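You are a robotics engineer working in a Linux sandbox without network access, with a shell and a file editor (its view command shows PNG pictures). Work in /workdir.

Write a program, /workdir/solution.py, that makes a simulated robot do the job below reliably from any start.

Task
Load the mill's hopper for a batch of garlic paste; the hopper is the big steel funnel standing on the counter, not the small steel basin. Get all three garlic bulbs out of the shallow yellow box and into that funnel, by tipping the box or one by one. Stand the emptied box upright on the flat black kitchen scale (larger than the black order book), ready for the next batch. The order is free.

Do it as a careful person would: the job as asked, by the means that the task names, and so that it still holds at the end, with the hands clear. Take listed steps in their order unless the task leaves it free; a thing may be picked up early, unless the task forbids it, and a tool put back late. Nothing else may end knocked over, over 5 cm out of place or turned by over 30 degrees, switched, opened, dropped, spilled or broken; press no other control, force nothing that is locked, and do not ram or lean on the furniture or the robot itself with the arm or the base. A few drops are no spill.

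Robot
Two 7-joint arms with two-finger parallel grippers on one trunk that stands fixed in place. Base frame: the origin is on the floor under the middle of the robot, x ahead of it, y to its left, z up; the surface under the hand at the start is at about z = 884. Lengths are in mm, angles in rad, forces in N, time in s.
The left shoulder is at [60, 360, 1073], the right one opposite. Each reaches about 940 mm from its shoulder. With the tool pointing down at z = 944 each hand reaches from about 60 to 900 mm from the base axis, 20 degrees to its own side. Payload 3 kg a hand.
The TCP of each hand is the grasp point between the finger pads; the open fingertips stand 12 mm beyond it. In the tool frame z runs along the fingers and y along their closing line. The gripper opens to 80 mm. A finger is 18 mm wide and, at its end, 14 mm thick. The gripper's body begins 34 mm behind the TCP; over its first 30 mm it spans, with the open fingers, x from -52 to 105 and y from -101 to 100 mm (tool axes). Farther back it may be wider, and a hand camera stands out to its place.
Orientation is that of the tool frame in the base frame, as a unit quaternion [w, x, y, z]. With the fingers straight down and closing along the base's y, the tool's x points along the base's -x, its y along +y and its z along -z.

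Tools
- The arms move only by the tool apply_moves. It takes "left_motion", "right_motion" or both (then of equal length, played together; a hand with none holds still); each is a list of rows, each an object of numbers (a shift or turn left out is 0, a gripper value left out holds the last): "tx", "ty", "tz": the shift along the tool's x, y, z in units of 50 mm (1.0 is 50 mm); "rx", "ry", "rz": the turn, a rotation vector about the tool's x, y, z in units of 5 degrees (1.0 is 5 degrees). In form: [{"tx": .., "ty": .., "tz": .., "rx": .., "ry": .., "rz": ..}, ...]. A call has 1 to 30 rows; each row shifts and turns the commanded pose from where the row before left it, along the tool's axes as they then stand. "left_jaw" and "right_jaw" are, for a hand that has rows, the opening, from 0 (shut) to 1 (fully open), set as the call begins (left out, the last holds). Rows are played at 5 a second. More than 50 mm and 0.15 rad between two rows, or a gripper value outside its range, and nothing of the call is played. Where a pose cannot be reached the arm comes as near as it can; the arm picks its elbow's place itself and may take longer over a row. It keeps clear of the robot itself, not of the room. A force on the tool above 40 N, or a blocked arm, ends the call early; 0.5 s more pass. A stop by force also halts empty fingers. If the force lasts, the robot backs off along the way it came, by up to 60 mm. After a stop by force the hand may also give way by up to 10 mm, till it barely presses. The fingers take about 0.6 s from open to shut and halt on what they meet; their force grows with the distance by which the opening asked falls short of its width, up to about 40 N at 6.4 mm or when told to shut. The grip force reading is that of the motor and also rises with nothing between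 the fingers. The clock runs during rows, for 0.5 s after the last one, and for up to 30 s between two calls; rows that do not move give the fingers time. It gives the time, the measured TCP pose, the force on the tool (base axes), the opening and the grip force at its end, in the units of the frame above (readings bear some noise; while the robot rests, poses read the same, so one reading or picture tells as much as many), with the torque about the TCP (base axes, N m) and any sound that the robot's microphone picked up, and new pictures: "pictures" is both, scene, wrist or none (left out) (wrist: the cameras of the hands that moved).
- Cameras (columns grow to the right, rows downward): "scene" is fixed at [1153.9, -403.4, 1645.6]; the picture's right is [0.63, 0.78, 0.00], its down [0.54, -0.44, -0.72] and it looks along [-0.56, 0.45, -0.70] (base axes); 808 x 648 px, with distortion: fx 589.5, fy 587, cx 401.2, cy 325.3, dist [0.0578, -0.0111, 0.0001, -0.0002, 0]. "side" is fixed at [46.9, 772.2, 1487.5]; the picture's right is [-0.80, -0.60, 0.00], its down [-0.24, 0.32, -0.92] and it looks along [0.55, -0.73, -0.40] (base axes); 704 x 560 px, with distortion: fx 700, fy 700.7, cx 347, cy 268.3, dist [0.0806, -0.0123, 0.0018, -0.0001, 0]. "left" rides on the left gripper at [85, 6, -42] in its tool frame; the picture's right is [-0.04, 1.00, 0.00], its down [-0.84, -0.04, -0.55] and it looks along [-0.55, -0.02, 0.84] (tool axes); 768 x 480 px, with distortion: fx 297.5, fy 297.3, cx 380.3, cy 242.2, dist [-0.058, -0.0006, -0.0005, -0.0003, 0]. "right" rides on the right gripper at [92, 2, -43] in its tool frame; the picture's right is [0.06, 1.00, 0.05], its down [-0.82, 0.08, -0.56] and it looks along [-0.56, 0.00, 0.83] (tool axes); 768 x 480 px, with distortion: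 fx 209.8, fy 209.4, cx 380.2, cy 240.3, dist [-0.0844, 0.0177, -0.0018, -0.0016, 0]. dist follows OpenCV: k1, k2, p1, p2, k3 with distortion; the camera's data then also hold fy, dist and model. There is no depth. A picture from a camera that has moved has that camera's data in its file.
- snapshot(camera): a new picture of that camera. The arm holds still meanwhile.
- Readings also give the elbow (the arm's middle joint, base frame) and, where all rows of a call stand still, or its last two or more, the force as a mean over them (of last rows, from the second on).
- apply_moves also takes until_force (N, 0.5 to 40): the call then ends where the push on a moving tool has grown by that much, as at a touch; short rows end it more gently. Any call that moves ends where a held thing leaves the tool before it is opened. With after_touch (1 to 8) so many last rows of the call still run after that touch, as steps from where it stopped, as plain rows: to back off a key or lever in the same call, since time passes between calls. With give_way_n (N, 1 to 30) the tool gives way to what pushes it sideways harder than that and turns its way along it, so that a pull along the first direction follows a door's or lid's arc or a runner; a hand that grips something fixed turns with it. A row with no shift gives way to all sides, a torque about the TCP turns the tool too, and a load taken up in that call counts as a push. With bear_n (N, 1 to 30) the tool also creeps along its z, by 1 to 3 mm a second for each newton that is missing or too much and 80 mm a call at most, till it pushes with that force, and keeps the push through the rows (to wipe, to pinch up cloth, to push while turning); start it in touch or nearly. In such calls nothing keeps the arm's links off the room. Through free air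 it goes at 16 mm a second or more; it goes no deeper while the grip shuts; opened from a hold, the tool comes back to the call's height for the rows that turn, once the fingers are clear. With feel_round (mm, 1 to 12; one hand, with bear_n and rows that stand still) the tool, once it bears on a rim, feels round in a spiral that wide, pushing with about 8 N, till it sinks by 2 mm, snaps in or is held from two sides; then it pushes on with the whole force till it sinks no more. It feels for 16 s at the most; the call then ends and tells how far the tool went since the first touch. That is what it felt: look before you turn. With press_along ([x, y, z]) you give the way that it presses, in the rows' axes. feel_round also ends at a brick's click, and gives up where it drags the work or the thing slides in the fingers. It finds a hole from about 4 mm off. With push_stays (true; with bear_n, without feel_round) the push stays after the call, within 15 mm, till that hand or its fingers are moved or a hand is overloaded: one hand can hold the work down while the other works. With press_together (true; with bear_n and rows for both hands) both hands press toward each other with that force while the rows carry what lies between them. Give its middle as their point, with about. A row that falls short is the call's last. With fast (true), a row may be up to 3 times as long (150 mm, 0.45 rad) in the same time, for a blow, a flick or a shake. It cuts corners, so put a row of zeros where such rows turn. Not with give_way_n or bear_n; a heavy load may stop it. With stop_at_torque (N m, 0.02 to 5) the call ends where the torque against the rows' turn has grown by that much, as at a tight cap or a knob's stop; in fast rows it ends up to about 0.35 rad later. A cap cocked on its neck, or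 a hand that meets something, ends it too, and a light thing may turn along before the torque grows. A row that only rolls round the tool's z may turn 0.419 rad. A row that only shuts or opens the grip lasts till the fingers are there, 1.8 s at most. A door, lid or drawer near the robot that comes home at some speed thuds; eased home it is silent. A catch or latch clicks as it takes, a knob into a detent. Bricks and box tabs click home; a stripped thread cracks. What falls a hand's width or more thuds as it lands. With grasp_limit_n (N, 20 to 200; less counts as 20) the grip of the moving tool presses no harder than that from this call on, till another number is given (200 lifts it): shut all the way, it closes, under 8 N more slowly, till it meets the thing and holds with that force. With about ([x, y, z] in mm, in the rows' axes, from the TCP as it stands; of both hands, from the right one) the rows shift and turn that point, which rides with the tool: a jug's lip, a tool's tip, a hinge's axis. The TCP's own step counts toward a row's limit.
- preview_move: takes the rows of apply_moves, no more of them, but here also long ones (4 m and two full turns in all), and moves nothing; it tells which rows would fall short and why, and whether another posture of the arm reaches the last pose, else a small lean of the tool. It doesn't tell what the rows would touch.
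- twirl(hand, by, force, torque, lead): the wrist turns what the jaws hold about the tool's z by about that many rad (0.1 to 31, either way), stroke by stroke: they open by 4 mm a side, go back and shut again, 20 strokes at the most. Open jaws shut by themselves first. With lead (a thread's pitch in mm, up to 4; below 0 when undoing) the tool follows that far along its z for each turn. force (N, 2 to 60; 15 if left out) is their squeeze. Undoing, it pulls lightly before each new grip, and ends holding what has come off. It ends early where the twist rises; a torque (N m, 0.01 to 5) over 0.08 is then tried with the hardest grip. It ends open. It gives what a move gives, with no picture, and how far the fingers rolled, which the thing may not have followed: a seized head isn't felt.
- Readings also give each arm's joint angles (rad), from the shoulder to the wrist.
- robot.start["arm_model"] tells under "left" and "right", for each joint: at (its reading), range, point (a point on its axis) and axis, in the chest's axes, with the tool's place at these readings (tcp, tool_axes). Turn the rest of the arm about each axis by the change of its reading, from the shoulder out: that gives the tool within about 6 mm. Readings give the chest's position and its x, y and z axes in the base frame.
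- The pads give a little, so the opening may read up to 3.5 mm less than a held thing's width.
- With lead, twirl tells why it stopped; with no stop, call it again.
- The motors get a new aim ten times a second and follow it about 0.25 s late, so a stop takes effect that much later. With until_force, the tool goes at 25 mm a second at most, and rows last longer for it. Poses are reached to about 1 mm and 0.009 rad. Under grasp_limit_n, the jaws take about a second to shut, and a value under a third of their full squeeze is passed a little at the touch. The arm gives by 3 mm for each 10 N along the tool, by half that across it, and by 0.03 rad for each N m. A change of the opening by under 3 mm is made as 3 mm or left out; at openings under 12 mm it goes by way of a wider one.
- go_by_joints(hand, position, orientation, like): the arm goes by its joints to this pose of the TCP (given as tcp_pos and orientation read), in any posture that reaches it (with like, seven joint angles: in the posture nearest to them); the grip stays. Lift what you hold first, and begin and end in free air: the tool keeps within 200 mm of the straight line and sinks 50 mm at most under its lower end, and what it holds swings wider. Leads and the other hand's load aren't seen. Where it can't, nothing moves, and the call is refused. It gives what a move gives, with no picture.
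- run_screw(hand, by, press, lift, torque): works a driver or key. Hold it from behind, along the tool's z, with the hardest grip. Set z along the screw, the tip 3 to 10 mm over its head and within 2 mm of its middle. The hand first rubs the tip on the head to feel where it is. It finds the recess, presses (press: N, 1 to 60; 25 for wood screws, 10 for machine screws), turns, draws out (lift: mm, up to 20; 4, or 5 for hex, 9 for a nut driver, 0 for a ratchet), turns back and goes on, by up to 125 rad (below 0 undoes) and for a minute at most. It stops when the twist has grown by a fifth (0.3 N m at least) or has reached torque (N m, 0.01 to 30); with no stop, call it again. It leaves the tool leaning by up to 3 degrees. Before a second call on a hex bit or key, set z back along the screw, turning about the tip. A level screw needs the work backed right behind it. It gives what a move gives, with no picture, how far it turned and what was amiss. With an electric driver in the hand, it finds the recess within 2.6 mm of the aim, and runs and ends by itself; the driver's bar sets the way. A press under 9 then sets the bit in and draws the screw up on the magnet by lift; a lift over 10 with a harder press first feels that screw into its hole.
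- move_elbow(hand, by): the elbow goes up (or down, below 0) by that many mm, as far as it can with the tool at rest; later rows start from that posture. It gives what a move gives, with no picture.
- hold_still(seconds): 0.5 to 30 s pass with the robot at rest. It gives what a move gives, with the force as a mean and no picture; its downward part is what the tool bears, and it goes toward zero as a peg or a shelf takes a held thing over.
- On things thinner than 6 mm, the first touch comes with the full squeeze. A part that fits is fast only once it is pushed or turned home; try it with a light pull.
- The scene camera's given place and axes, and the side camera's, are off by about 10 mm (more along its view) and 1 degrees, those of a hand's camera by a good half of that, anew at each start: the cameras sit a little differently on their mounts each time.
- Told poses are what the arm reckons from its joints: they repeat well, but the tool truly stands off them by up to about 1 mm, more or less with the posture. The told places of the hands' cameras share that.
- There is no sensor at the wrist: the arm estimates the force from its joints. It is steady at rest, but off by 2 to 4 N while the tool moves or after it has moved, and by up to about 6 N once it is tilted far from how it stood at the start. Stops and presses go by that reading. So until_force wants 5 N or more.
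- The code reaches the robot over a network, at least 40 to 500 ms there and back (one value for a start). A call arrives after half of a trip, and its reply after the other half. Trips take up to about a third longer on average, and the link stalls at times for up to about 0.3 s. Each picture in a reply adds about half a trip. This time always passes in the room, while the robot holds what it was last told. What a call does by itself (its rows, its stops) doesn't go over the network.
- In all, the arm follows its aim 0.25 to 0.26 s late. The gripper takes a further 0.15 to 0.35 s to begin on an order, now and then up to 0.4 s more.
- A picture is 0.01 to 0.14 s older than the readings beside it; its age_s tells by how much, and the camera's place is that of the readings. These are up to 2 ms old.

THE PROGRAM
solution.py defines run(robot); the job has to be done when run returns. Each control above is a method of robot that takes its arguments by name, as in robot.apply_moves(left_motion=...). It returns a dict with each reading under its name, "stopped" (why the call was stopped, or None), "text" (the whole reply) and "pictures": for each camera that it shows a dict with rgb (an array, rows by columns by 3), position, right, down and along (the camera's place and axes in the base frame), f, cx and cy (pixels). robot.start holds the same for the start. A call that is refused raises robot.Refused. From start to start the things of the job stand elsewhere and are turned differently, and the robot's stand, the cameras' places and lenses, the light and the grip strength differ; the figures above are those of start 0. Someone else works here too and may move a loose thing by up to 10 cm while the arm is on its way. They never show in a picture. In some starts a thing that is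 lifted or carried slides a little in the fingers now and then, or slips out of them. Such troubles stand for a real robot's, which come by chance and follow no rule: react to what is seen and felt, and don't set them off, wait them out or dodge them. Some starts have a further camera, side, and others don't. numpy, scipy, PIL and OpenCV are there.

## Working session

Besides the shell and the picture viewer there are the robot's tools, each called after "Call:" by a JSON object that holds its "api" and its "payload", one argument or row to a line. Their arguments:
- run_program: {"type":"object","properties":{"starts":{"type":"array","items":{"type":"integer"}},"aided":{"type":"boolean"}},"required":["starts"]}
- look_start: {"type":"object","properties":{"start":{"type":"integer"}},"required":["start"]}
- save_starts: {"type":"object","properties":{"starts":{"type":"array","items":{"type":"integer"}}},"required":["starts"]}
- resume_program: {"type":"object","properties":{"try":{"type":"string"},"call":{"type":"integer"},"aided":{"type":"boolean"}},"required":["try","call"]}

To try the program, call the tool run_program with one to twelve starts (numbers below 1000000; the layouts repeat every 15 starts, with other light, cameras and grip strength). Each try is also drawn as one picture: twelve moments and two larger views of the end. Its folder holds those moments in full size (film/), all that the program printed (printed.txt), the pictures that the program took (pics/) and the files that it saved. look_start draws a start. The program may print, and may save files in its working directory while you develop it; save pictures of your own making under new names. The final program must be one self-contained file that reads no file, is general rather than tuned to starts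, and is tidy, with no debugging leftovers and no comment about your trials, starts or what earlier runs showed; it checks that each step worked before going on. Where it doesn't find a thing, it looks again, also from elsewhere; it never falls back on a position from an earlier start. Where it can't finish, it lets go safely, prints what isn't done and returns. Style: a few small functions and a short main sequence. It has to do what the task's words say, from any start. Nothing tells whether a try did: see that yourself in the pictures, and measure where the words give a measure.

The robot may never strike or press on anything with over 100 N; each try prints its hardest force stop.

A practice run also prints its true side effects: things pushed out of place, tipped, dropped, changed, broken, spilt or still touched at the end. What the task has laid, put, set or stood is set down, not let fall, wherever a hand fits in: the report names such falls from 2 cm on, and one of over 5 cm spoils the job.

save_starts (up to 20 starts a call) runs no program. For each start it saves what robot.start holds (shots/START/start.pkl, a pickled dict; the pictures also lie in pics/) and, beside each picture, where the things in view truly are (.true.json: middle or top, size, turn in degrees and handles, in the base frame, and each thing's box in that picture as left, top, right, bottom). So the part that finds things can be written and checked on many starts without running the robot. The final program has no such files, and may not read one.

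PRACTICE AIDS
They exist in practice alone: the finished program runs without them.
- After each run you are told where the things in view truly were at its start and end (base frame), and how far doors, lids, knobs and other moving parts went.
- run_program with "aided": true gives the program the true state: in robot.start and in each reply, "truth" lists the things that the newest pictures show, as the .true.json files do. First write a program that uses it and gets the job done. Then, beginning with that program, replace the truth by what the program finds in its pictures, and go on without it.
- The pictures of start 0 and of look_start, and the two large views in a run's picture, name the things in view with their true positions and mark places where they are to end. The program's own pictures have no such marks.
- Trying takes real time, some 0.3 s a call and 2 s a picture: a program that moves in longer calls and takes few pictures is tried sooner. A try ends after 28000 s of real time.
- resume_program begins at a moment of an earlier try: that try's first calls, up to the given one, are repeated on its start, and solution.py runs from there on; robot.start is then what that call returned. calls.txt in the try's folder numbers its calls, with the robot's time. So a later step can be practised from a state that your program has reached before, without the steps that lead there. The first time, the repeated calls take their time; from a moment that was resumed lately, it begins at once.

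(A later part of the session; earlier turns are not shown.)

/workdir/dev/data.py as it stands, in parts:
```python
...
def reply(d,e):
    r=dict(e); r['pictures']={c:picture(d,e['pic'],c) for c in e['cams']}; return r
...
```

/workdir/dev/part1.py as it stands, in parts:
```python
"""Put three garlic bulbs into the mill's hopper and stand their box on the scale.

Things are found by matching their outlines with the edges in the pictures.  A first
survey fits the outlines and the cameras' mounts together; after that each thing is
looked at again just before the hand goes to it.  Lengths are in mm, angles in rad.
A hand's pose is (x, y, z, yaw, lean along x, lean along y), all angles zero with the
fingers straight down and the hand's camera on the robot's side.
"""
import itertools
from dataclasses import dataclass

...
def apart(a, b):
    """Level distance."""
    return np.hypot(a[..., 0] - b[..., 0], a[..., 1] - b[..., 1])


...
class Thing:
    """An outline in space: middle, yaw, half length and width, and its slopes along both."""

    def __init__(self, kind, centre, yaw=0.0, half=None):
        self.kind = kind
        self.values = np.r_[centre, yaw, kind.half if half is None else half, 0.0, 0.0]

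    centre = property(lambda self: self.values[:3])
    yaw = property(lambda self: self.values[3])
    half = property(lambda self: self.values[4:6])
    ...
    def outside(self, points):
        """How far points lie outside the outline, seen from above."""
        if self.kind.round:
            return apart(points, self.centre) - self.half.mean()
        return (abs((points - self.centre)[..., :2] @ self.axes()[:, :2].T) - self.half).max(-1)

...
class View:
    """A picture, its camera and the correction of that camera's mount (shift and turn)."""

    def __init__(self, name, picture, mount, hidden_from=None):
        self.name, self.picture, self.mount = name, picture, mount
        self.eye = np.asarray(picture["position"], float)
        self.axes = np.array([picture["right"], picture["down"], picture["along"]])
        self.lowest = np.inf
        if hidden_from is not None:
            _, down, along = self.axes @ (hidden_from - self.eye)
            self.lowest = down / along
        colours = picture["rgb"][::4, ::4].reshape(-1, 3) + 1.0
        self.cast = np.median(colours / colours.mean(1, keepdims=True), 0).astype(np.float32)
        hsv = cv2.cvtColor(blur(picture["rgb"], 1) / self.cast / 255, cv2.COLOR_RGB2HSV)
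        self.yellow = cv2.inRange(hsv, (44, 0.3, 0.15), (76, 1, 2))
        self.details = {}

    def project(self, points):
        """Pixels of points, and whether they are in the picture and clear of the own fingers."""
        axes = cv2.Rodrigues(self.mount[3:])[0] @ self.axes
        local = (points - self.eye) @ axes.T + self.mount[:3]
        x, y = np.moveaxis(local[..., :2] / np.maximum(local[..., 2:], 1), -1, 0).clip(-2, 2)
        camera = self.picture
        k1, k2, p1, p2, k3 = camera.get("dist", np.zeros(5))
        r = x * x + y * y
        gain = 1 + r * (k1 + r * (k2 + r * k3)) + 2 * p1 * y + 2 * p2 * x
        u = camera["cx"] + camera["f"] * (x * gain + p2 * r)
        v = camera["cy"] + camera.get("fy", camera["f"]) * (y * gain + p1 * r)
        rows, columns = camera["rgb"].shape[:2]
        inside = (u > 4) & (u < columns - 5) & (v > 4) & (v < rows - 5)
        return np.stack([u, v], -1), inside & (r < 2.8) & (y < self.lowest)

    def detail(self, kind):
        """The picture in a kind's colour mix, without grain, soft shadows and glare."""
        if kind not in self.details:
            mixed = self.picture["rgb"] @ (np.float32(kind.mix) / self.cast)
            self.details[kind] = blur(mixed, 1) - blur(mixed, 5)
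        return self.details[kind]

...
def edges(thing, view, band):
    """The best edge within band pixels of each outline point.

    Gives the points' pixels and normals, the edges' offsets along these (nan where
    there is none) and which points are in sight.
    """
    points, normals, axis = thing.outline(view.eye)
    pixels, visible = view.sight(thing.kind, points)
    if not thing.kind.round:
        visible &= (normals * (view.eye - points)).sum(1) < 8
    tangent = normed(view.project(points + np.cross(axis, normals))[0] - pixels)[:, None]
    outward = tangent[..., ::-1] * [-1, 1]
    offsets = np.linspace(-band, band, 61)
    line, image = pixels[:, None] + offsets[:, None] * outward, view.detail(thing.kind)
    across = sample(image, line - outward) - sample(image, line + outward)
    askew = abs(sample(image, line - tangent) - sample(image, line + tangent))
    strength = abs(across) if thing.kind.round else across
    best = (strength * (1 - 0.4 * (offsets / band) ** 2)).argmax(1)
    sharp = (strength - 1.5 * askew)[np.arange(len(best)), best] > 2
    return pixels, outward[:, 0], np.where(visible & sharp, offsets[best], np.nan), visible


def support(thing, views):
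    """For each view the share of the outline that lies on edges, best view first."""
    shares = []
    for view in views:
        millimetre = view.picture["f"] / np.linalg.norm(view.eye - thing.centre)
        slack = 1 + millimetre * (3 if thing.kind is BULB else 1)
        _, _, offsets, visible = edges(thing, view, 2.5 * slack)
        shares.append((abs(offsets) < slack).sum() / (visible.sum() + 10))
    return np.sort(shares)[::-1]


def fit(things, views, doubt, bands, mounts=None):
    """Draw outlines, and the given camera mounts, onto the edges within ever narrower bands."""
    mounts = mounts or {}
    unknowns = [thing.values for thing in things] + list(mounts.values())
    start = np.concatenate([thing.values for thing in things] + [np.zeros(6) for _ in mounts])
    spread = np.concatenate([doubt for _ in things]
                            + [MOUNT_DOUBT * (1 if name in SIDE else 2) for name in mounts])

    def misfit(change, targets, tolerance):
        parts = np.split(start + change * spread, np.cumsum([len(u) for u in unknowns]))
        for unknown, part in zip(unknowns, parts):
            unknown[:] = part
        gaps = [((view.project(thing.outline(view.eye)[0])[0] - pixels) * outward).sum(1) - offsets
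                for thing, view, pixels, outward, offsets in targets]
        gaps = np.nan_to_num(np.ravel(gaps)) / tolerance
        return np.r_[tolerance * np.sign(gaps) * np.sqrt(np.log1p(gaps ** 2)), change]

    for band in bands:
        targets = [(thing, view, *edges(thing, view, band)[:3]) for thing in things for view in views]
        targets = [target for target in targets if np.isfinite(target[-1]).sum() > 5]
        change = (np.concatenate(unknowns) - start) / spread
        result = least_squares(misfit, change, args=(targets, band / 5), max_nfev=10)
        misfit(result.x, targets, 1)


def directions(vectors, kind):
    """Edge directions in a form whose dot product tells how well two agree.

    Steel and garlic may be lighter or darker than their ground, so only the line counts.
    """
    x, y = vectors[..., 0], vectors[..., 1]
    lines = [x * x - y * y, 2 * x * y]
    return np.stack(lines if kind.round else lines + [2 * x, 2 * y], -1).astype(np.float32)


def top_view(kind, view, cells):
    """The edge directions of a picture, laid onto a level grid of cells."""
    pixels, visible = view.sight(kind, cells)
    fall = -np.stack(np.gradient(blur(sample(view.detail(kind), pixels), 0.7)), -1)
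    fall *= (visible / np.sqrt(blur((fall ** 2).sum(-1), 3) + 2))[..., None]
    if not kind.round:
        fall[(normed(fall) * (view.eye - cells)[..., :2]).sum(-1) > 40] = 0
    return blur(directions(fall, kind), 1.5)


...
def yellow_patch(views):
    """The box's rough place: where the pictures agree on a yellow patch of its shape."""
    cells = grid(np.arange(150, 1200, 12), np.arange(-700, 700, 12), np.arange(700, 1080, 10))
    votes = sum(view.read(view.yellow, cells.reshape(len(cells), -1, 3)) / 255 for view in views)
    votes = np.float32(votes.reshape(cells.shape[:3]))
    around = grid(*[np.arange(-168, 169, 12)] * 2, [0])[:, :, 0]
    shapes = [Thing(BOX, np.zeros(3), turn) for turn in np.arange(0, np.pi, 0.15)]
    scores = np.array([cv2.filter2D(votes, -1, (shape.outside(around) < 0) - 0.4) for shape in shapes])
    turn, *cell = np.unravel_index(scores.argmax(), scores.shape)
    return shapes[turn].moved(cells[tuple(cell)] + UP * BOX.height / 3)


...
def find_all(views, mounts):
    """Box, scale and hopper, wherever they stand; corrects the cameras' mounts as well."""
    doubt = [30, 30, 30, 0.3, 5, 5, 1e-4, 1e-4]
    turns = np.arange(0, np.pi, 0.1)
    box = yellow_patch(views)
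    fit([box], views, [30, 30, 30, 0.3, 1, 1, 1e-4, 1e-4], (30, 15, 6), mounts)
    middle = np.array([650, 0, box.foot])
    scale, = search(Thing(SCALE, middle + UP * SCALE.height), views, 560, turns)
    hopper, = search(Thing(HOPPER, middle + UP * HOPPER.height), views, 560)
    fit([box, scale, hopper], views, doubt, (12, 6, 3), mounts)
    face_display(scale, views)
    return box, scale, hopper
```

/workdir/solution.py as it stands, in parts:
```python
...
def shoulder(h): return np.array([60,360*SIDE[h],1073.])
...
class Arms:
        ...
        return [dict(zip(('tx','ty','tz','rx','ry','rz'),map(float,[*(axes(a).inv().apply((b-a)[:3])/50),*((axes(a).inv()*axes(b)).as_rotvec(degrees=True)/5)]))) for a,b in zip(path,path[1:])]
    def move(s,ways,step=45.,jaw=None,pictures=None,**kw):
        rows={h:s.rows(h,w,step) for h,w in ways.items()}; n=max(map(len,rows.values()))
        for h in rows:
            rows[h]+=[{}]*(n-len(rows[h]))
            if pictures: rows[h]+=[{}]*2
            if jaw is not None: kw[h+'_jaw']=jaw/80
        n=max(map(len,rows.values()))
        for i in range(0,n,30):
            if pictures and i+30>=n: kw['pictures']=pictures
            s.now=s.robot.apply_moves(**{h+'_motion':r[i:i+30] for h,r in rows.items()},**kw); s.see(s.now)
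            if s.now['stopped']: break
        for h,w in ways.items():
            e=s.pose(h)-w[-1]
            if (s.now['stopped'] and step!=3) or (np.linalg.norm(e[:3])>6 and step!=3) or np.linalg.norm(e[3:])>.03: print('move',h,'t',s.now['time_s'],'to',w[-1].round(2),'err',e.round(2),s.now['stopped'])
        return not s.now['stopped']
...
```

```bash
cd /workdir && cat > dev/main.py <<'E'
"""Put three garlic bulbs into the mill's hopper and stand their box on the scale.

Things are found by matching their outlines with the edges in the pictures.  A survey
of the counter fits the outlines and the cameras' mounts together; each thing is then
looked at again as the hand goes to it.  When a step fails its check, the hand puts
back what it holds and the work goes on from a new survey.

Lengths are in mm, angles in rad.  A hand's pose is (x, y, z, yaw, roll, pitch); the
angles are zero with the fingers straight down and the camera on the robot's side.
"""
from contextlib import suppress
from dataclasses import dataclass
from itertools import product

import cv2
import numpy as np
from scipy import ndimage
from scipy.optimize import least_squares
from scipy.spatial.transform import Rotation

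UP = np.array([0.0, 0.0, 1.0])
DOWN = Rotation.from_euler("y", np.pi)
SIDE = {"left": 1, "right": -1}
BULBS = 3
ATTEMPTS = 7

CELL = 2.5          # grain of the top views in which outlines are searched
SEEN = 0.5          # share of an outline that a picture has to show
MOUNT_DOUBT = np.array([4, 4, 7, 0.007, 0.007, 0.007])      # twice that for a fixed camera

MAX_STRETCH = 703   # from the shoulder to the wrist
MAX_TWIST = 2.55    # of the last joint from the middle of its range
TRAVEL_HEIGHT = 190     # over the counter: above the things on it, below its lamps
SURVEY_HEIGHT = 235
CARRY_HEIGHT = 70       # of the hand that holds the box
SURVEY = [(450, 200, 0, 0.0, -0.35, 0.25), (600, 300, 0, 0.5, -0.35, 0.0),
          (670, 150, 0, -0.4, 0.0, 0.0), (540, 170, 0, -1.6, 0.4, 0.0),
          (640, 120, 0, -2.7, 0.0, 0.0)]    # for the left hand; the right one mirrors them
PARK = (290, 470, 0, -1.2, 0, 0)


class Trouble(Exception):
    """A step has not gone as it should."""


def check(condition, complaint):
    if not condition:
        raise Trouble(complaint)


def unit(angle):
    return np.stack([np.cos(angle), np.sin(angle), np.zeros_like(angle)], -1)


def normed(vectors):
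    return vectors / (np.linalg.norm(vectors, axis=-1, keepdims=True) + 1e-9)


def apart(a, b):
    """Level distance."""
    return np.hypot(a[..., 0] - b[..., 0], a[..., 1] - b[..., 1])


def wrap(angle, period=2 * np.pi):
    return (angle + period / 2) % period - period / 2


def grid(*axes):
    return np.stack(np.meshgrid(*axes, indexing="ij"), -1)


# ---------------------------------------------------------------- things

@dataclass(frozen=True)
class Kind:
    name: str
    round: bool
    half: tuple     # usual half length and half width of the outline
    height: float   # of the outline over the thing's foot
    top: float      # of the whole thing
    mix: tuple      # weights of red, green and blue under which the thing stands out
    doubt: tuple    # how far a fit may readily change each of a Thing's values


BOX = Kind("box", False, (110, 75), 31, 31, (0.5, 0.5, -1), (5, 5, 5, 0.05, 0, 0, 0.03, 0.03))
SCALE = Kind("scale", False, (110, 85), 17, 18, (-0.33,) * 3, (2, 2, 0, 0.03, 0, 0, 0, 0))
HOPPER = Kind("hopper", True, (84.5, 84.5), 111, 111, (0.33,) * 3, (3, 3, 0, 0, 0, 0, 0, 0))
BULB = Kind("bulb", True, (27, 26), 15, 52, (0, 0, 1), (5, 5, 3, 0, 0, 0, 0, 0))
WALL = 4            # thickness of the box's walls and floor


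class Thing:
    """An outline in space: middle, yaw, half length and width, and its slopes along both."""

    def __init__(self, kind, centre, yaw=0.0, half=None, slopes=(0, 0)):
        self.kind = kind
        self.values = np.r_[centre, float(yaw), kind.half if half is None else half, slopes]

    centre = property(lambda self: self.values[:3])
    yaw = property(lambda self: self.values[3])
    half = property(lambda self: self.values[4:6])
    slopes = property(lambda self: self.values[6:])
    foot = property(lambda self: self.values[2] - self.kind.height)

    def moved(self, shift=0.0, turn=0.0):
        return Thing(self.kind, self.centre + shift, self.yaw + turn, self.half, self.slopes)

    def axes(self):
        return unit(self.yaw + np.array([0, np.pi / 2])) + np.outer(self.slopes, UP)

    def outside(self, points):
        """How far points lie outside the outline, seen from above."""
        if self.kind.round:
            return apart(points, self.centre) - self.half.mean()
        return (abs((points - self.centre)[..., :2] @ self.axes()[:, :2].T) - self.half).max(-1)

    def outline(self, eye=None):
        """Points round the outline, their outward normals and its axis; a bulb's faces the eye."""
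        if self.kind.round:
            points = normals = unit(np.arange(48) * np.pi / 24)[:, :2]
        else:
            normals = np.repeat([[1, 0], [0, 1], [-1, 0], [0, -1]], 12, 0)
            along = np.tile(np.linspace(-0.78, 0.78, 12), 4)[:, None]
            points = normals + along * normals[:, ::-1]
        axes = self.axes()
        if self.kind is BULB and eye is not None:
            sight = normed(eye - self.centre)
            level = unit(np.arctan2(sight[0], -sight[1]))
            axes = np.array([level, np.cross(sight, level)])
        return self.centre + (points * self.half) @ axes, normals @ axes, np.cross(*axes)


def along_with(pose, before, after):
    """A pose, or a thing's values, taken along as a thing goes from one place to another."""
    turn = wrap(after.yaw - before.yaw)
    point = after.centre + Rotation.from_euler("z", turn).apply(pose[:3] - before.centre)
    return np.r_[point, pose[3] + turn, pose[4:]]


# ---------------------------------------------------------------- seeing

def sample(image, pixels):
    return cv2.remap(image, pixels.astype(np.float32), None, cv2.INTER_LINEAR)


def blur(image, sigma):
    return cv2.GaussianBlur(image, (0, 0), sigma)


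class View:
    """A picture, its camera and the correction of that camera's mount (shift and turn)."""

    def __init__(self, picture, mount, fingertip=None):
        self.picture, self.mount, self.rgb = picture, mount, picture["rgb"]
        self.eye = np.asarray(picture["position"], float)
        self.axes = np.array([picture["right"], picture["down"], picture["along"]])
        self.lowest = np.inf
        if fingertip is not None:
            _, down, along = self.axes @ (fingertip - self.eye)
            self.lowest = down / along
        colours = self.rgb[::4, ::4].reshape(-1, 3) + 1.0
        self.cast = np.median(colours / colours.mean(1, keepdims=True), 0).astype(np.float32)
        hsv = cv2.cvtColor(blur(self.rgb, 1) / self.cast / 255, cv2.COLOR_RGB2HSV)
        self.yellow = cv2.inRange(hsv, (44, 0.3, 0.15), (76, 1, 2)) // 255
        self.details = {}

    def project(self, points):
        """Pixels of points, and whether they are in the picture and clear of the own fingers."""
        axes = cv2.Rodrigues(self.mount[3:])[0] @ self.axes
        local = (points - self.eye) @ axes.T + self.mount[:3]
        x, y = np.moveaxis(local[..., :2] / np.maximum(local[..., 2:], 1), -1, 0).clip(-2, 2)
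        camera = self.picture
        k1, k2, p1, p2, k3 = camera.get("dist", np.zeros(5))
        r = x * x + y * y
        gain = 1 + r * (k1 + r * (k2 + r * k3)) + 2 * p1 * y + 2 * p2 * x
        u = camera["cx"] + camera["f"] * (x * gain + p2 * r)
        v = camera["cy"] + camera.get("fy", camera["f"]) * (y * gain + p1 * r)
        rows, columns = self.yellow.shape
        inside = (u > 4) & (u < columns - 5) & (v > 4) & (v < rows - 5)
        return np.stack([u, v], -1), inside & (r < 2.8) & (y < self.lowest)

    def read(self, image, points):
        """An image's values at points; zero where these are out of sight."""
        pixels, visible = self.project(points)
        return sample(image, pixels.reshape(len(pixels), -1, 2)).reshape(visible.shape) * visible

    def sight(self, kind, points):
        """Like project, for the outline of a kind: the box may hide the scale."""
        pixels, visible = self.project(points)
        if kind is SCALE:
            visible &= self.read(cv2.dilate(self.yellow, np.ones((9, 9))), points) == 0
        return pixels, visible

    def detail(self, kind):
        """The picture in a kind's colour mix, without grain, soft shadows and glare."""
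        if kind not in self.details:
            mixed = self.rgb @ (np.float32(kind.mix) / self.cast)
            self.details[kind] = blur(mixed, 1) - blur(mixed, 5)
        return self.details[kind]


def edges(thing, view, band):
    """The best edge within band pixels of each outline point.

    Gives the points' pixels and normals, the edges' offsets along these (nan where
    there is none) and which points are in sight.  The near rims of the box and the
    scale don't count as in sight, since they merge with the walls below them.
    """
    points, normals, axis = thing.outline(view.eye)
    pixels, visible = view.sight(thing.kind, points)
    if not thing.kind.round:
        visible &= (normals * (view.eye - points)).sum(1) < 8
    tangent = normed(view.project(points + np.cross(axis, normals))[0] - pixels)[:, None]
    outward = tangent[..., ::-1] * [-1, 1]
    offsets = np.linspace(-band, band, 61)
    line, image = pixels[:, None] + offsets[:, None] * outward, view.detail(thing.kind)
    across = sample(image, line - outward) - sample(image, line + outward)
    askew = abs(sample(image, line - tangent) - sample(image, line + tangent))
    strength = abs(across) if thing.kind.round else across
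    best = (strength * (1 - 0.4 * (offsets / band) ** 2)).argmax(1)
    sharp = (strength - 1.5 * askew)[np.arange(len(best)), best] > 2
    return pixels, outward[:, 0], np.where(visible & sharp, offsets[best], np.nan), visible


def support(thing, views):
    """For each view the share of the outline that lies on edges, best view first."""
    shares = []
    for view in views:
        millimetre = view.picture["f"] / np.linalg.norm(view.eye - thing.centre)
        slack = 1 + millimetre * (3 if thing.kind is BULB else 1)
        _, _, offsets, visible = edges(thing, view, 2.5 * slack)
        shares.append((abs(offsets) < slack).sum() / (visible.sum() + 10))
    return np.sort(shares)[::-1]


def fit(things, views, bands=(10, 4), doubt=None, mounts=None):
    """Draw outlines, and the given camera mounts, onto the edges within ever narrower bands."""
    mounts = mounts or {}
    unknowns = [thing.values for thing in things] + list(mounts.values())
    start = np.concatenate([thing.values for thing in things] + [np.zeros(6) for _ in mounts])
    spread = np.concatenate([doubt or thing.kind.doubt for thing in things]
                            + [MOUNT_DOUBT * (1 if name in SIDE else 2) for name in mounts]) + 1e-6

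    def misfit(change, targets, tolerance):
        parts = np.split(start + change * spread, np.cumsum([len(u) for u in unknowns]))
        for unknown, part in zip(unknowns, parts):
            unknown[:] = part
        gaps = [((view.project(thing.outline(view.eye)[0])[0] - pixels) * outward).sum(1) - offsets
                for thing, view, pixels, outward, offsets in targets]
        gaps = np.nan_to_num(np.ravel(gaps)) / tolerance
        return np.r_[tolerance * np.sign(gaps) * np.sqrt(np.log1p(gaps ** 2)), change]

    for band in bands:
        targets = [(thing, view, *edges(thing, view, band)[:3]) for thing in things for view in views]
        targets = [target for target in targets if np.isfinite(target[-1]).sum() > 5]
        change = (np.concatenate(unknowns) - start) / spread
        result = least_squares(misfit, change, args=(targets, band / 5), max_nfev=10, xtol=1e-3)
        misfit(result.x, targets, 1)


def directions(vectors, kind):
    """Edge directions in a form whose dot product tells how well two agree.

    Steel and garlic may be lighter or darker than their ground, so only the line counts.
    """
    x, y = vectors[..., 0], vectors[..., 1]
    lines = [x * x - y * y, 2 * x * y]
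    return np.stack(lines if kind.round else lines + [2 * x, 2 * y], -1).astype(np.float32)


def top_view(kind, view, cells):
    """The edge directions of a picture, laid onto a level grid of cells."""
    pixels, visible = view.sight(kind, cells)
    fall = -np.stack(np.gradient(blur(sample(view.detail(kind), pixels), 0.7)), -1)
    fall *= (visible / np.sqrt(blur((fall ** 2).sum(-1), 3) + 2))[..., None]
    if not kind.round:
        fall[(normed(fall) * (view.eye - cells)[..., :2]).sum(-1) > 40] = 0
    return blur(directions(fall, kind), 1.5)


def search(thing, views, reach, count=3):
    """The likeliest places of an outline within reach of where it is, fitted, the best first."""
    rim, steps = int(np.hypot(*thing.half) / CELL) + 1, int(reach / CELL)
    span = CELL * np.arange(-steps - rim, steps + rim + 1)
    cells = thing.centre + grid(span, span, [0])[:, :, 0]
    field = sum(top_view(thing.kind, view, cells) for view in views)
    turns = [0] if thing.kind.round else np.arange(-1.5, 1.6, 0.1)
    scores = []
    for turn in turns:
        points, normals, _ = thing.moved(turn=turn).outline()
        rows, columns, _ = np.round((points - thing.centre) / CELL).astype(int).T + rim
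        stencil = np.zeros_like(field[:2 * rim + 1, :2 * rim + 1])
        stencil[rows, columns] = directions(normals, thing.kind)
        scores.append(cv2.matchTemplate(field, stencil, cv2.TM_CCORR))
    best, turn = np.max(scores, 0), np.take(turns, np.argmax(scores, 0))
    peaks = np.argwhere(best == ndimage.maximum_filter(best, 21))
    peaks = peaks[np.argsort(-best[tuple(peaks.T)])[:count]]
    found = [thing.moved(CELL * np.array([i - steps, j - steps, 0]), turn[i, j]) for i, j in peaks]
    for guess in found:
        fit([guess], views)
    return sorted(found, key=lambda guess: -support(guess, views).sum())


def follow(thing, views):
    """A thing as the views show it now: where it was, unless another place fits clearly better."""
    same = thing.moved()
    fit([same], views)
    other = search(thing, views, 35 if thing.kind is BULB else 140, 2)[0]
    lead = 1.7 if thing.kind is SCALE else 1.1
    return other if support(other, views).sum() > lead * support(same, views).sum() else same


def yellow_patch(views):
    """The box's rough place: where the pictures agree on a yellow patch of its shape."""
    cells = grid(np.arange(150, 1200, 12), np.arange(-700, 700, 12), np.arange(750, 1050, 10))
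    votes = np.float32(sum(view.read(view.yellow, cells) for view in views))
    span = np.arange(-168, 169, 12)
    around = grid(span, span, [0])[:, :, 0]
    shapes = [Thing(BOX, np.zeros(3), turn) for turn in np.arange(0, np.pi, 0.15)]
    scores = np.array([cv2.filter2D(votes, -1, (box.outside(around) < 0) - 0.4) for box in shapes])
    turn, *cell = np.unravel_index(scores.argmax(), scores.shape)
    return shapes[turn].moved(cells[tuple(cell)] + UP * BOX.height / 3)


def face_display(scale, views):
    """The scale's outline, turned so that its length points at the display and the tare button."""
    patch = (grid(np.linspace(0.7, 0.86, 5), np.linspace(-0.3, 0.3, 9)) * scale.half) @ scale.axes()
    ahead, behind = np.array([[np.median(view.read(view.rgb[..., 1], scale.centre + end * patch))
                               for view in views] for end in (1, -1)])
    votes = np.sign(ahead - behind)[ahead * behind > 0]
    return scale.moved(turn=np.pi * (votes.sum() < 0))


def find_all(views, mounts):
    """Box, scale and hopper, wherever they stand; corrects the cameras' mounts as well."""
    for mount in mounts.values():
        mount[:] = 0
    box = yellow_patch(views)
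    fit([box], views, (30, 15, 6), (30, 30, 30, 0.3, 1, 1, 0, 0), mounts)
    middle = np.array([650, 0, box.foot])
    scale, hopper = (search(Thing(kind, middle + UP * kind.height), views, 560)[0]
                     for kind in (SCALE, HOPPER))
    fit([box, scale, hopper], views, (12, 6, 3), (30, 30, 30, 0.3, 5, 5, 0, 0), mounts)
    for thing in box, scale, hopper:
        check(support(thing, views)[1] > SEEN, f"the {thing.kind.name} is not in sight")
    return box, face_display(scale, views), hopper


def find_bulbs(floor, views, reach, count):
    """Pale round things of a bulb's size, within reach of a point on the surface they lie on."""
    core = grid([-8, 0, 8], [-8, 0, 8], [15])
    return [bulb for bulb in search(Thing(BULB, floor + UP * BULB.height), views, reach, count)
            if support(bulb, views)[2] > SEEN
            and all(view.read(view.yellow, bulb.centre + core).mean() < 0.7 for view in views)]


# ---------------------------------------------------------------- moving

def tool_axes(pose):
    return Rotation.from_euler("ZXY", pose[3:]) * DOWN


def mirrored(hand, pose):
    return np.multiply(pose, [1, SIDE[hand], 1, SIDE[hand], SIDE[hand], 1])


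def raised(pose, rise):
    """A pose drawn back along the fingers till it is that much higher."""
    fingers = tool_axes(pose).apply(UP)
    return np.r_[pose[:3] + fingers * rise / fingers[2], pose[3:]]


def from_shoulder(hand, point):
    return point[:3] - [60, 360 * SIDE[hand], 1073]


def bearing(hand, point):
    x, y, _ = from_shoulder(hand, point)
    return np.arctan2(y, x)


def twist(hand, pose):
    return pose[3] - bearing(hand, pose) + SIDE[hand] * np.pi / 4


def untwisted(hand, pose):
    """The same pose, with the yaw counted as the arm's last joint gets there."""
    return np.r_[pose[:3], pose[3] + wrap(twist(hand, pose)) - twist(hand, pose), pose[4:]]


def in_reach(hand, pose):
    """The wrist lies 207 mm behind the TCP and 88 mm off the tool's axis, toward the shoulder."""
    fingers = tool_axes(pose).apply(UP)
    arm = from_shoulder(hand, pose) - 207 * fingers
    stretch = np.hypot(arm @ fingers, np.linalg.norm(np.cross(arm, fingers)) - 88)
    return stretch < MAX_STRETCH and abs(twist(hand, pose)) < MAX_TWIST


def leaning(hand, pose):
    """A pose with the fingers leant outward just as far as the arm needs to reach it."""
    outward = bearing(hand, pose) - pose[3]
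    poses = [pose + lean * np.array([0, 0, 0, 0, np.sin(outward), -np.cos(outward)])
             for lean in np.arange(0, 0.7, 0.03)]
    return next((leant for leant in poses if in_reach(hand, leant)), pose)


def rows_along(poses, step):
    """Rows for apply_moves that lead through poses by at most step mm, or its like in turn."""
    path = poses[:1]
    for a, b in zip(poses, poses[1:]):
        length = max(np.linalg.norm((b - a)[:3]), 360 * np.linalg.norm((b - a)[3:]))
        path += list(np.linspace(a, b, int(length / step) + 2)[1:])
    rows = []
    for a, b in zip(path, path[1:]):
        back = tool_axes(a).inv()
        row = np.r_[back.apply((b - a)[:3]) / 50, (back * tool_axes(b)).as_rotvec(degrees=True) / 5]
        rows.append(dict(zip(("tx", "ty", "tz", "rx", "ry", "rz"), row.tolist())))
    return rows + [{}]


class Arms:
    """The robot's cameras and its hands, of which one works at a time."""

    def __init__(self, robot):
        self.robot, self.now = robot, robot.start
        self.mounts = {name: np.zeros(6) for name in robot.start["pictures"]}
        self.fixed_cameras = [name for name in self.mounts if name not in SIDE]
        self.counter = yellow_patch(self.views(robot.start)).foot
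        self.hand = "right"
        self.held = self.taken_at = None

    pose = property(lambda self: self.pose_of(self.hand))
    opening = property(lambda self: self.now[f"{self.hand}_opening"])

    def pose_of(self, hand):
        axes = Rotation.from_quat(np.roll(self.now[f"{hand}_orientation"], -1))
        return untwisted(hand, np.r_[self.now[f"{hand}_tcp_pos"], (axes * DOWN.inv()).as_euler("ZXY")])

    def views(self, reply):
        tip = [25, 0, 27] if self.held is BULB else [9, 0, 18]
        tips = {hand: self.pose_of(hand)[:3] + tool_axes(self.pose_of(hand)).apply(tip) for hand in SIDE}
        return [View(picture, self.mounts[name], tips.get(name))
                for name, picture in reply["pictures"].items()]

    def look(self, *cameras):
        cameras = cameras or [self.hand, *self.fixed_cameras]
        return [self.views(self.robot.snapshot(camera=camera))[0] for camera in cameras]

    def play(self, rows, jaw=None, **options):
        """Play rows; gives the reason if they are stopped."""
        if jaw is not None:
            options[f"{self.hand}_jaw"] = min(jaw / 80, 1)
        for first in range(0, len(rows), 30):
            options[f"{self.hand}_motion"] = rows[first:first + 30]
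            try:
                self.now = self.robot.apply_moves(**options)
            except self.robot.Refused as refusal:
                raise Trouble(f"a move was refused: {refusal}") from refusal
            if self.now["stopped"]:
                break
        return self.now["stopped"]

    def move(self, *poses, jaw=None):
        stopped = self.play(rows_along([self.pose, *poses], 22 if self.held else 45), jaw)
        check(not stopped, stopped)
        check(np.linalg.norm((self.pose - poses[-1])[:3]) < 10, "the arm fell short")

    def lower(self, pose):
        """Go gently toward a pose; tells whether something was touched on the way."""
        return bool(self.play(rows_along([self.pose, pose], 4), until_force=7))

    def travel(self, pose, jaw=None):
        """Rise to a safe height and go on at it till the hand is over a pose."""
        height = self.counter + (CARRY_HEIGHT if self.held is BOX else TRAVEL_HEIGHT)
        self.move(*(leaning(self.hand, raised(p, height - p[2])) for p in (self.pose, pose)), jaw=jaw)

    def visit(self, place):
        """Go to a place high over the counter, given as for the left hand."""
        pose = mirrored(self.hand, place)
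        pose[2] = self.counter + SURVEY_HEIGHT
        if abs(self.pose[2] - pose[2]) > 60:
            self.travel(self.pose)
        self.move(leaning(self.hand, pose))

    def use(self, hand):
        if hand != self.hand:
            self.visit(PARK)
            self.hand = hand

    def grip(self, kind, force):
        self.play([{}] * 6, jaw=0, grasp_limit_n=force)
        least, most = (35, 70) if kind is BULB else (1, 3 * WALL)
        check(least < self.opening < most, f"the fingers missed the {kind.name}")
        self.held, self.taken_at = kind, self.pose

    def release(self):
        """Open the fingers a little and draw them out upward."""
        self.held = None
        self.play([{}] * 4, jaw=max(self.opening + 10, 25))
        self.move(raised(self.pose, 25))
        self.travel(self.pose)

    def put_back(self):
        """Return what the hand still holds to where it was taken, and get clear."""
        with suppress(Trouble):
            if self.held and self.opening > 1:
                self.travel(self.taken_at)
                self.move(raised(self.taken_at, 30))
                self.lower(self.taken_at)
        with suppress(Trouble):
            self.release()


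# ---------------------------------------------------------------- the work

class Bench:
    """What is known of the things on the counter."""

    def __init__(self):
        self.box = self.scale = self.hopper = self.first_views = None
        self.bulbs = []     # those that lie outside the hopper
        self.loaded = 0
        self.chance = np.random.default_rng(0)
        self.troubles = 0

    def shift_box(self, box):
        for bulb in self.bulbs:
            if self.box.outside(bulb.centre) < 0:
                bulb.values = along_with(bulb.values, self.box, box)
        self.box = box

    def box_places(self):
        """The box across the scale, either way round, leaving the display and the button free."""
        spot = self.scale.centre - 0.11 * self.scale.half[0] * unit(self.scale.yaw)
        spot[2] = self.scale.foot + SCALE.top + BOX.height
        return [Thing(BOX, spot, self.scale.yaw + turn, self.box.half) for turn in (np.pi / 2, -np.pi / 2)]

    def box_is_placed(self):
        place = self.box_places()[0]
        return (apart(self.box.centre, place.centre) < 10 and abs(self.box.foot - place.foot) < 7
                and abs(wrap(self.box.yaw - place.yaw, np.pi)) < 0.1 and abs(self.box.slopes).max() < 0.06)

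    def undone(self):
        missing = [f"{BULBS - self.loaded} of the bulbs not in the hopper"] * (self.loaded < BULBS)
        return missing + ["the box not on the scale"] * (not (self.box and self.box_is_placed()))

    def clearances(self, pose, jaw, things):
        """The room between each thing and the open hand, at a pose."""
        fingers = grid([-9, 9], np.outer([-1, 1], [jaw / 2, jaw / 2 + 14]).ravel(), [12])
        body = grid(np.linspace(-52, 105, 7), np.linspace(-101, 101, 9), [-34, -90])
        points = pose[:3] + tool_axes(pose).apply(np.r_[fingers.reshape(-1, 3), body.reshape(-1, 3)])
        rooms = [points[:, 2].min() - self.scale.foot]
        for thing in things:
            beside, over = thing.outside(points), points[:, 2] - thing.foot - thing.kind.top
            if thing.kind is HOPPER:
                beside -= 0.4 * over
            if thing.kind is BOX and thing.outside(pose[:3]) < 0:
                beside = -beside - WALL
            rooms.append(np.maximum(beside, over).min())
        return np.array(rooms)

    def cheapest(self, options, complaint):
        """The option with the least cost; after troubles chance has a say, to try other ways."""
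        check(options, complaint)
        return min(options, key=lambda option: option[0] + 2 * self.troubles * self.chance.random())[1:]


def crowding(rooms):
    return (np.maximum(8 - rooms, 0) ** 2).sum()


def survey(arms, bench):
    """Look over the counter with all cameras, each time from other places, and find the things."""
    views = []
    for hand in SIDE:
        arms.use(hand)
        for place in SURVEY:
            aside = bench.chance.uniform(-1, 1, 6) * [50, 50, 0, 0.3, 0, 0] * (bench.troubles > 0)
            arms.visit(place + aside)
            views += arms.look(hand)
    arms.visit(PARK)
    views += arms.look(*SIDE, *arms.fixed_cameras)
    if bench.box is None:
        bench.first_views = views = views + arms.views(arms.robot.start)
        bench.box, bench.scale, bench.hopper = find_all(views, arms.mounts)
        arms.counter = bench.box.foot
    else:
        rough = yellow_patch(views)
        box = Thing(BOX, rough.centre, rough.yaw, bench.box.half)
        fit([box], views, (30, 15))
        bench.box, bench.scale, bench.hopper = (follow(t, views) for t in (box, bench.scale, bench.hopper))
        check(support(bench.box, views)[1] > SEEN, "the box is not in sight")
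    bench.bulbs = loose_bulbs(bench, views)
    bench.loaded = min(bench.loaded, BULBS - len(bench.bulbs))


def loose_bulbs(bench, views):
    """The bulbs in the box, and any that have come to lie elsewhere since the first survey."""
    floor = bench.box.centre + UP * (WALL - BOX.height)
    bulbs = [bulb for bulb in find_bulbs(floor, views, 115, 6) if bench.box.outside(bulb.centre) < 0]
    for rise in (0, 12, 24) if bench.troubles and len(bulbs) < BULBS else ():
        for bulb in find_bulbs(np.array([650, 0, bench.scale.foot + rise]), views, 560, 6):
            if (support(bulb, bench.first_views)[2] < SEEN and apart(bulb.centre, bench.hopper.centre) > 55
                    and all(other.outside(bulb.centre) > 10 for other in bulbs)):
                bulbs.append(bulb)
    return bulbs[:BULBS]


def approach(arms, thing, grasp, jaw):
    """Bring the open fingers down round a thing, looking at it twice on the way."""
    arms.travel(grasp, jaw)
    for rise in 65, 35:
        views = arms.look()
        seen = follow(thing, views)
        check(support(seen, views)[0] > SEEN, f"the {thing.kind.name} is not in sight")
        check(apart(seen.centre, thing.centre) < 15 and abs(seen.yaw - thing.yaw) < 0.1,
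              f"the {thing.kind.name} has moved")
        seen.values[2] = thing.values[2]
        grasp, thing = along_with(grasp, thing, seen), seen
        arms.move(raised(grasp, rise))
    arms.lower(grasp)
    check(arms.pose[2] < grasp[2] + 8, f"the hand met something over the {thing.kind.name}")
    return thing


def drop_pose(bench, hand):
    """Where the next bulb is let go: beside the others, as deep as the hand's body allows."""
    ahead, depth = ((0, 29), (18, 29), (-24, 19))[min(bench.loaded, 2)]
    yaw = bearing(hand, bench.hopper.centre)
    pose = leaning(hand, np.r_[bench.hopper.centre + ahead * unit(yaw), yaw, 0, 0])
    pose[2] += bench.hopper.half[0] * np.tan(abs(pose[5])) - depth
    return pose


def bulb_grasps(bench, bulb):
    """The ways to take a bulb, as (cost, hand, pose, jaw), with a hand that reaches the hopper."""
    floor = max(bench.scale.foot, bulb.foot - 8)
    if bench.box.outside(bulb.centre) < 0:
        floor = bench.box.foot + WALL + bench.box.slopes @ bench.box.axes() @ (bulb.centre - bench.box.centre)
    around = [bench.box, bench.scale, bench.hopper] + [other for other in bench.bulbs if other is not bulb]
    drops = {hand: drop_pose(bench, hand) for hand in SIDE}
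    hands = [hand for hand in SIDE if in_reach(hand, leaning(hand, drops[hand]))]
    options = []
    for pitch, (jaw, aside) in product((0, -0.2, 0.2, -0.4, 0.4), ((72, 0), (61, 0), (61, 12), (61, -12))):
        price = 100 * abs(pitch) + 72 - jaw + 2 * abs(aside)
        if any(option[0] < price for option in options):
            continue
        for hand, yaw in product(hands, bench.box.yaw + np.arange(32) * np.pi / 16):
            pose = untwisted(hand, np.r_[(bulb.centre + aside * unit(yaw))[:2], floor + 25, yaw, 0, pitch])
            rooms = bench.clearances(pose, jaw, around)
            if in_reach(hand, pose) and rooms.min() > -3:
                effort = 100 * abs(drops[hand][5]) + abs(pose[3] - drops[hand][3])
                options.append((price + effort + crowding(rooms), hand, pose, jaw))
    return options


def load_bulb(arms, bench):
    """Take the bulb that is easiest to get and let it go inside the hopper."""
    options = [(*option, bulb) for bulb in bench.bulbs for option in bulb_grasps(bench, bulb)]
    hand, grasp, jaw, bulb = bench.cheapest(options, "no hand can get a bulb to the hopper")
    arms.use(hand)
    approach(arms, bulb, grasp, jaw)
    arms.grip(BULB, force=20)
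    for _ in range(3):
        arms.travel(drop_pose(bench, hand))
        views = arms.look()
        before, bench.hopper = bench.hopper, follow(bench.hopper, views)
        if apart(before.centre, bench.hopper.centre) < 10:
            break
    check(support(bench.hopper, views)[0] > SEEN, "the hopper is not in sight")
    drop = drop_pose(bench, hand)
    arms.move(raised(drop, 30))
    arms.lower(drop)
    check(arms.opening > 35, "the bulb slipped out")
    arms.release()
    bench.bulbs.remove(bulb)
    bench.loaded += 1
    views = arms.look()
    hopper = follow(bench.hopper, views)
    check(support(hopper, views)[0] > SEEN and apart(hopper.centre, bench.hopper.centre) < 25,
          "the hopper has not stayed under the bulb")


def box_grasps(bench):
    """The ways to take the box by a long wall onto the scale, as (cost, hand, pose, turn)."""
    box, options = bench.box, []
    for hand, wall, along, flip, pitch, place in product(
            SIDE, (1, -1), (0, 30, -30), (0, np.pi), (0, 0.15, -0.15), bench.box_places()):
        point = box.centre + [along, wall * (box.half[1] - WALL / 2)] @ box.axes() - 4 * UP
        grasp = untwisted(hand, np.r_[point, box.yaw + flip, 0, pitch])
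        way = np.linspace(grasp, along_with(grasp, box, place), 5)
        if all(in_reach(hand, pose) for pose in way):
            rooms = np.concatenate([bench.clearances(grasp, 30, bench.bulbs)]
                                   + [bench.clearances(pose, 30, [bench.hopper]) for pose in way])
            cramp = max(0, 330 - np.hypot(*from_shoulder(hand, way[-1])[:2]))
            strain = max(0, max(np.hypot(*from_shoulder(hand, pose)[:2]) for pose in way) - 740)
            turn = way[-1, 3] - grasp[3]
            effort = 10 * abs(turn) + 3 * max(abs(twist(hand, pose)) for pose in way) + (cramp + strain) / 2
            options.append((crowding(rooms) + effort + abs(along) + 300 * abs(pitch), hand, grasp, turn))
    return options


def place_box(arms, bench):
    """Carry the box low onto the scale, set it down by touch and see from above how it stands."""
    hand, grasp, turn = bench.cheapest(box_grasps(bench), "no hand can get the box to the scale")
    arms.use(hand)
    bench.shift_box(approach(arms, bench.box, grasp, jaw=30))
    arms.grip(BOX, force=200)
    for _ in range(3):
        place = min(bench.box_places(), key=lambda place: abs(wrap(place.yaw - bench.box.yaw - turn)))
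        goal = along_with(arms.taken_at, bench.box, place)
        arms.travel(goal)
        scale = follow(bench.scale, arms.look())
        if apart(scale.centre, bench.scale.centre) < 15:
            break
        bench.scale = scale
    check(arms.lower(raised(goal, -12)) and arms.opening > 1, "the box has not come to rest on the scale")
    arms.release()
    bench.shift_box(place)
    inspect_box(arms, bench)


def inspect_box(arms, bench):
    """See from right above that the box stands level in its place on the scale."""
    yaw = bearing(arms.hand, bench.box.centre)
    yaw += wrap(bench.box.yaw - yaw, np.pi)
    arms.travel(np.r_[bench.box.centre + 10 * unit(yaw), yaw, 0, 0])
    views = arms.look()
    bench.shift_box(follow(bench.box, views))
    scale = follow(bench.scale, views)
    if apart(scale.centre, bench.scale.centre) > 15:
        bench.scale = scale
    check(bench.box_is_placed(), "the box does not stand in its place")


def work(arms, bench):
    survey(arms, bench)
    handy = all(any(pose[5] == 0 and cost < 40 for cost, _, pose, _ in bulb_grasps(bench, bulb))
                for bulb in bench.bulbs)
    if not handy and not bench.box_is_placed():
        place_box(arms, bench)
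    while bench.bulbs:
        load_bulb(arms, bench)
    if bench.box_is_placed():
        inspect_box(arms, bench)
    else:
        place_box(arms, bench)
    check(bench.loaded == BULBS, "a bulb is not in sight")


def run(robot):
    arms, bench = Arms(robot), Bench()
    while bench.troubles < ATTEMPTS:
        try:
            work(arms, bench)
            break
        except Trouble as trouble:
            print("Trouble:", trouble)
            bench.troubles += 1
            if arms.held is BULB and arms.opening < 1 and bench.hopper.outside(arms.pose) < 0:
                bench.loaded += 1
            arms.put_back()
    with suppress(Trouble):
        arms.visit(PARK)
    print("Not done: " + ", ".join(bench.undone()) if bench.undone() else "Done.")
E
cat > dev/wrap.py <<'E'


# ---- development wrapper: logs every call's readings, truth and the program's beliefs ----
import json as _json, traceback as _tb, time as _time
_seen={}
for _c in (Arms,Bench):
    def _mk(c,i=_c.__init__):
        def __init__(s,*a): _seen[c.__name__]=s; i(s,*a)
        c.__init__=__init__
    _mk(_c)
def _belief():
    b,a=_seen.get('Bench'),_seen.get('Arms')
    if not b or b.box is None: return None
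    return dict(box=b.box.values.tolist(),scale=b.scale.values.tolist(),hopper=b.hopper.values.tolist(),bulbs=[x.values.tolist() for x in b.bulbs],loaded=b.loaded,
                mounts={k:v.tolist() for k,v in a.mounts.items()},held=a.held.name if a.held else None)
class _Logged:
    hook=None
    def __init__(s, robot):
        s._r=robot; s.start=robot.start; s.Refused=robot.Refused; s.n=0; s.log=[]; s._add('start',{},robot.start)
    def _add(s,name,kw,r):
        e={k:v for k,v in r.items() if k not in('pictures','arm_model','text')}
        e.update(n=s.n,call=name,cams=list(r.get('pictures') or {}),where=[f.name for f in _tb.extract_stack() if not f.name.startswith('_')][-8:],
                 kw={k:(len(v) if k.endswith('motion') else v) for k,v in kw.items()},belief=_belief(),cpu=_time.process_time())
        s.log.append(e)
    def __getattr__(s,name):
        f=getattr(s._r,name)
        def _g(**kw):
            s.n+=1
            r=_Logged.hook(s,name,kw) if _Logged.hook else None
            if r is None: r=f(**kw)
            s._add(name,kw,r); return r
        return _g
_run=run
def run(robot):
    _seen.clear(); L=_Logged(robot)
    try: _run(L)
    finally: _json.dump(L.log,open('log.json','w'),default=lambda o:o.tolist() if hasattr(o,'tolist') else str(o))
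E
cat dev/main.py dev/wrap.py > solution.py && python -c "import solution" && wc -l dev/main.py
```

```text
765 dev/main.py
```

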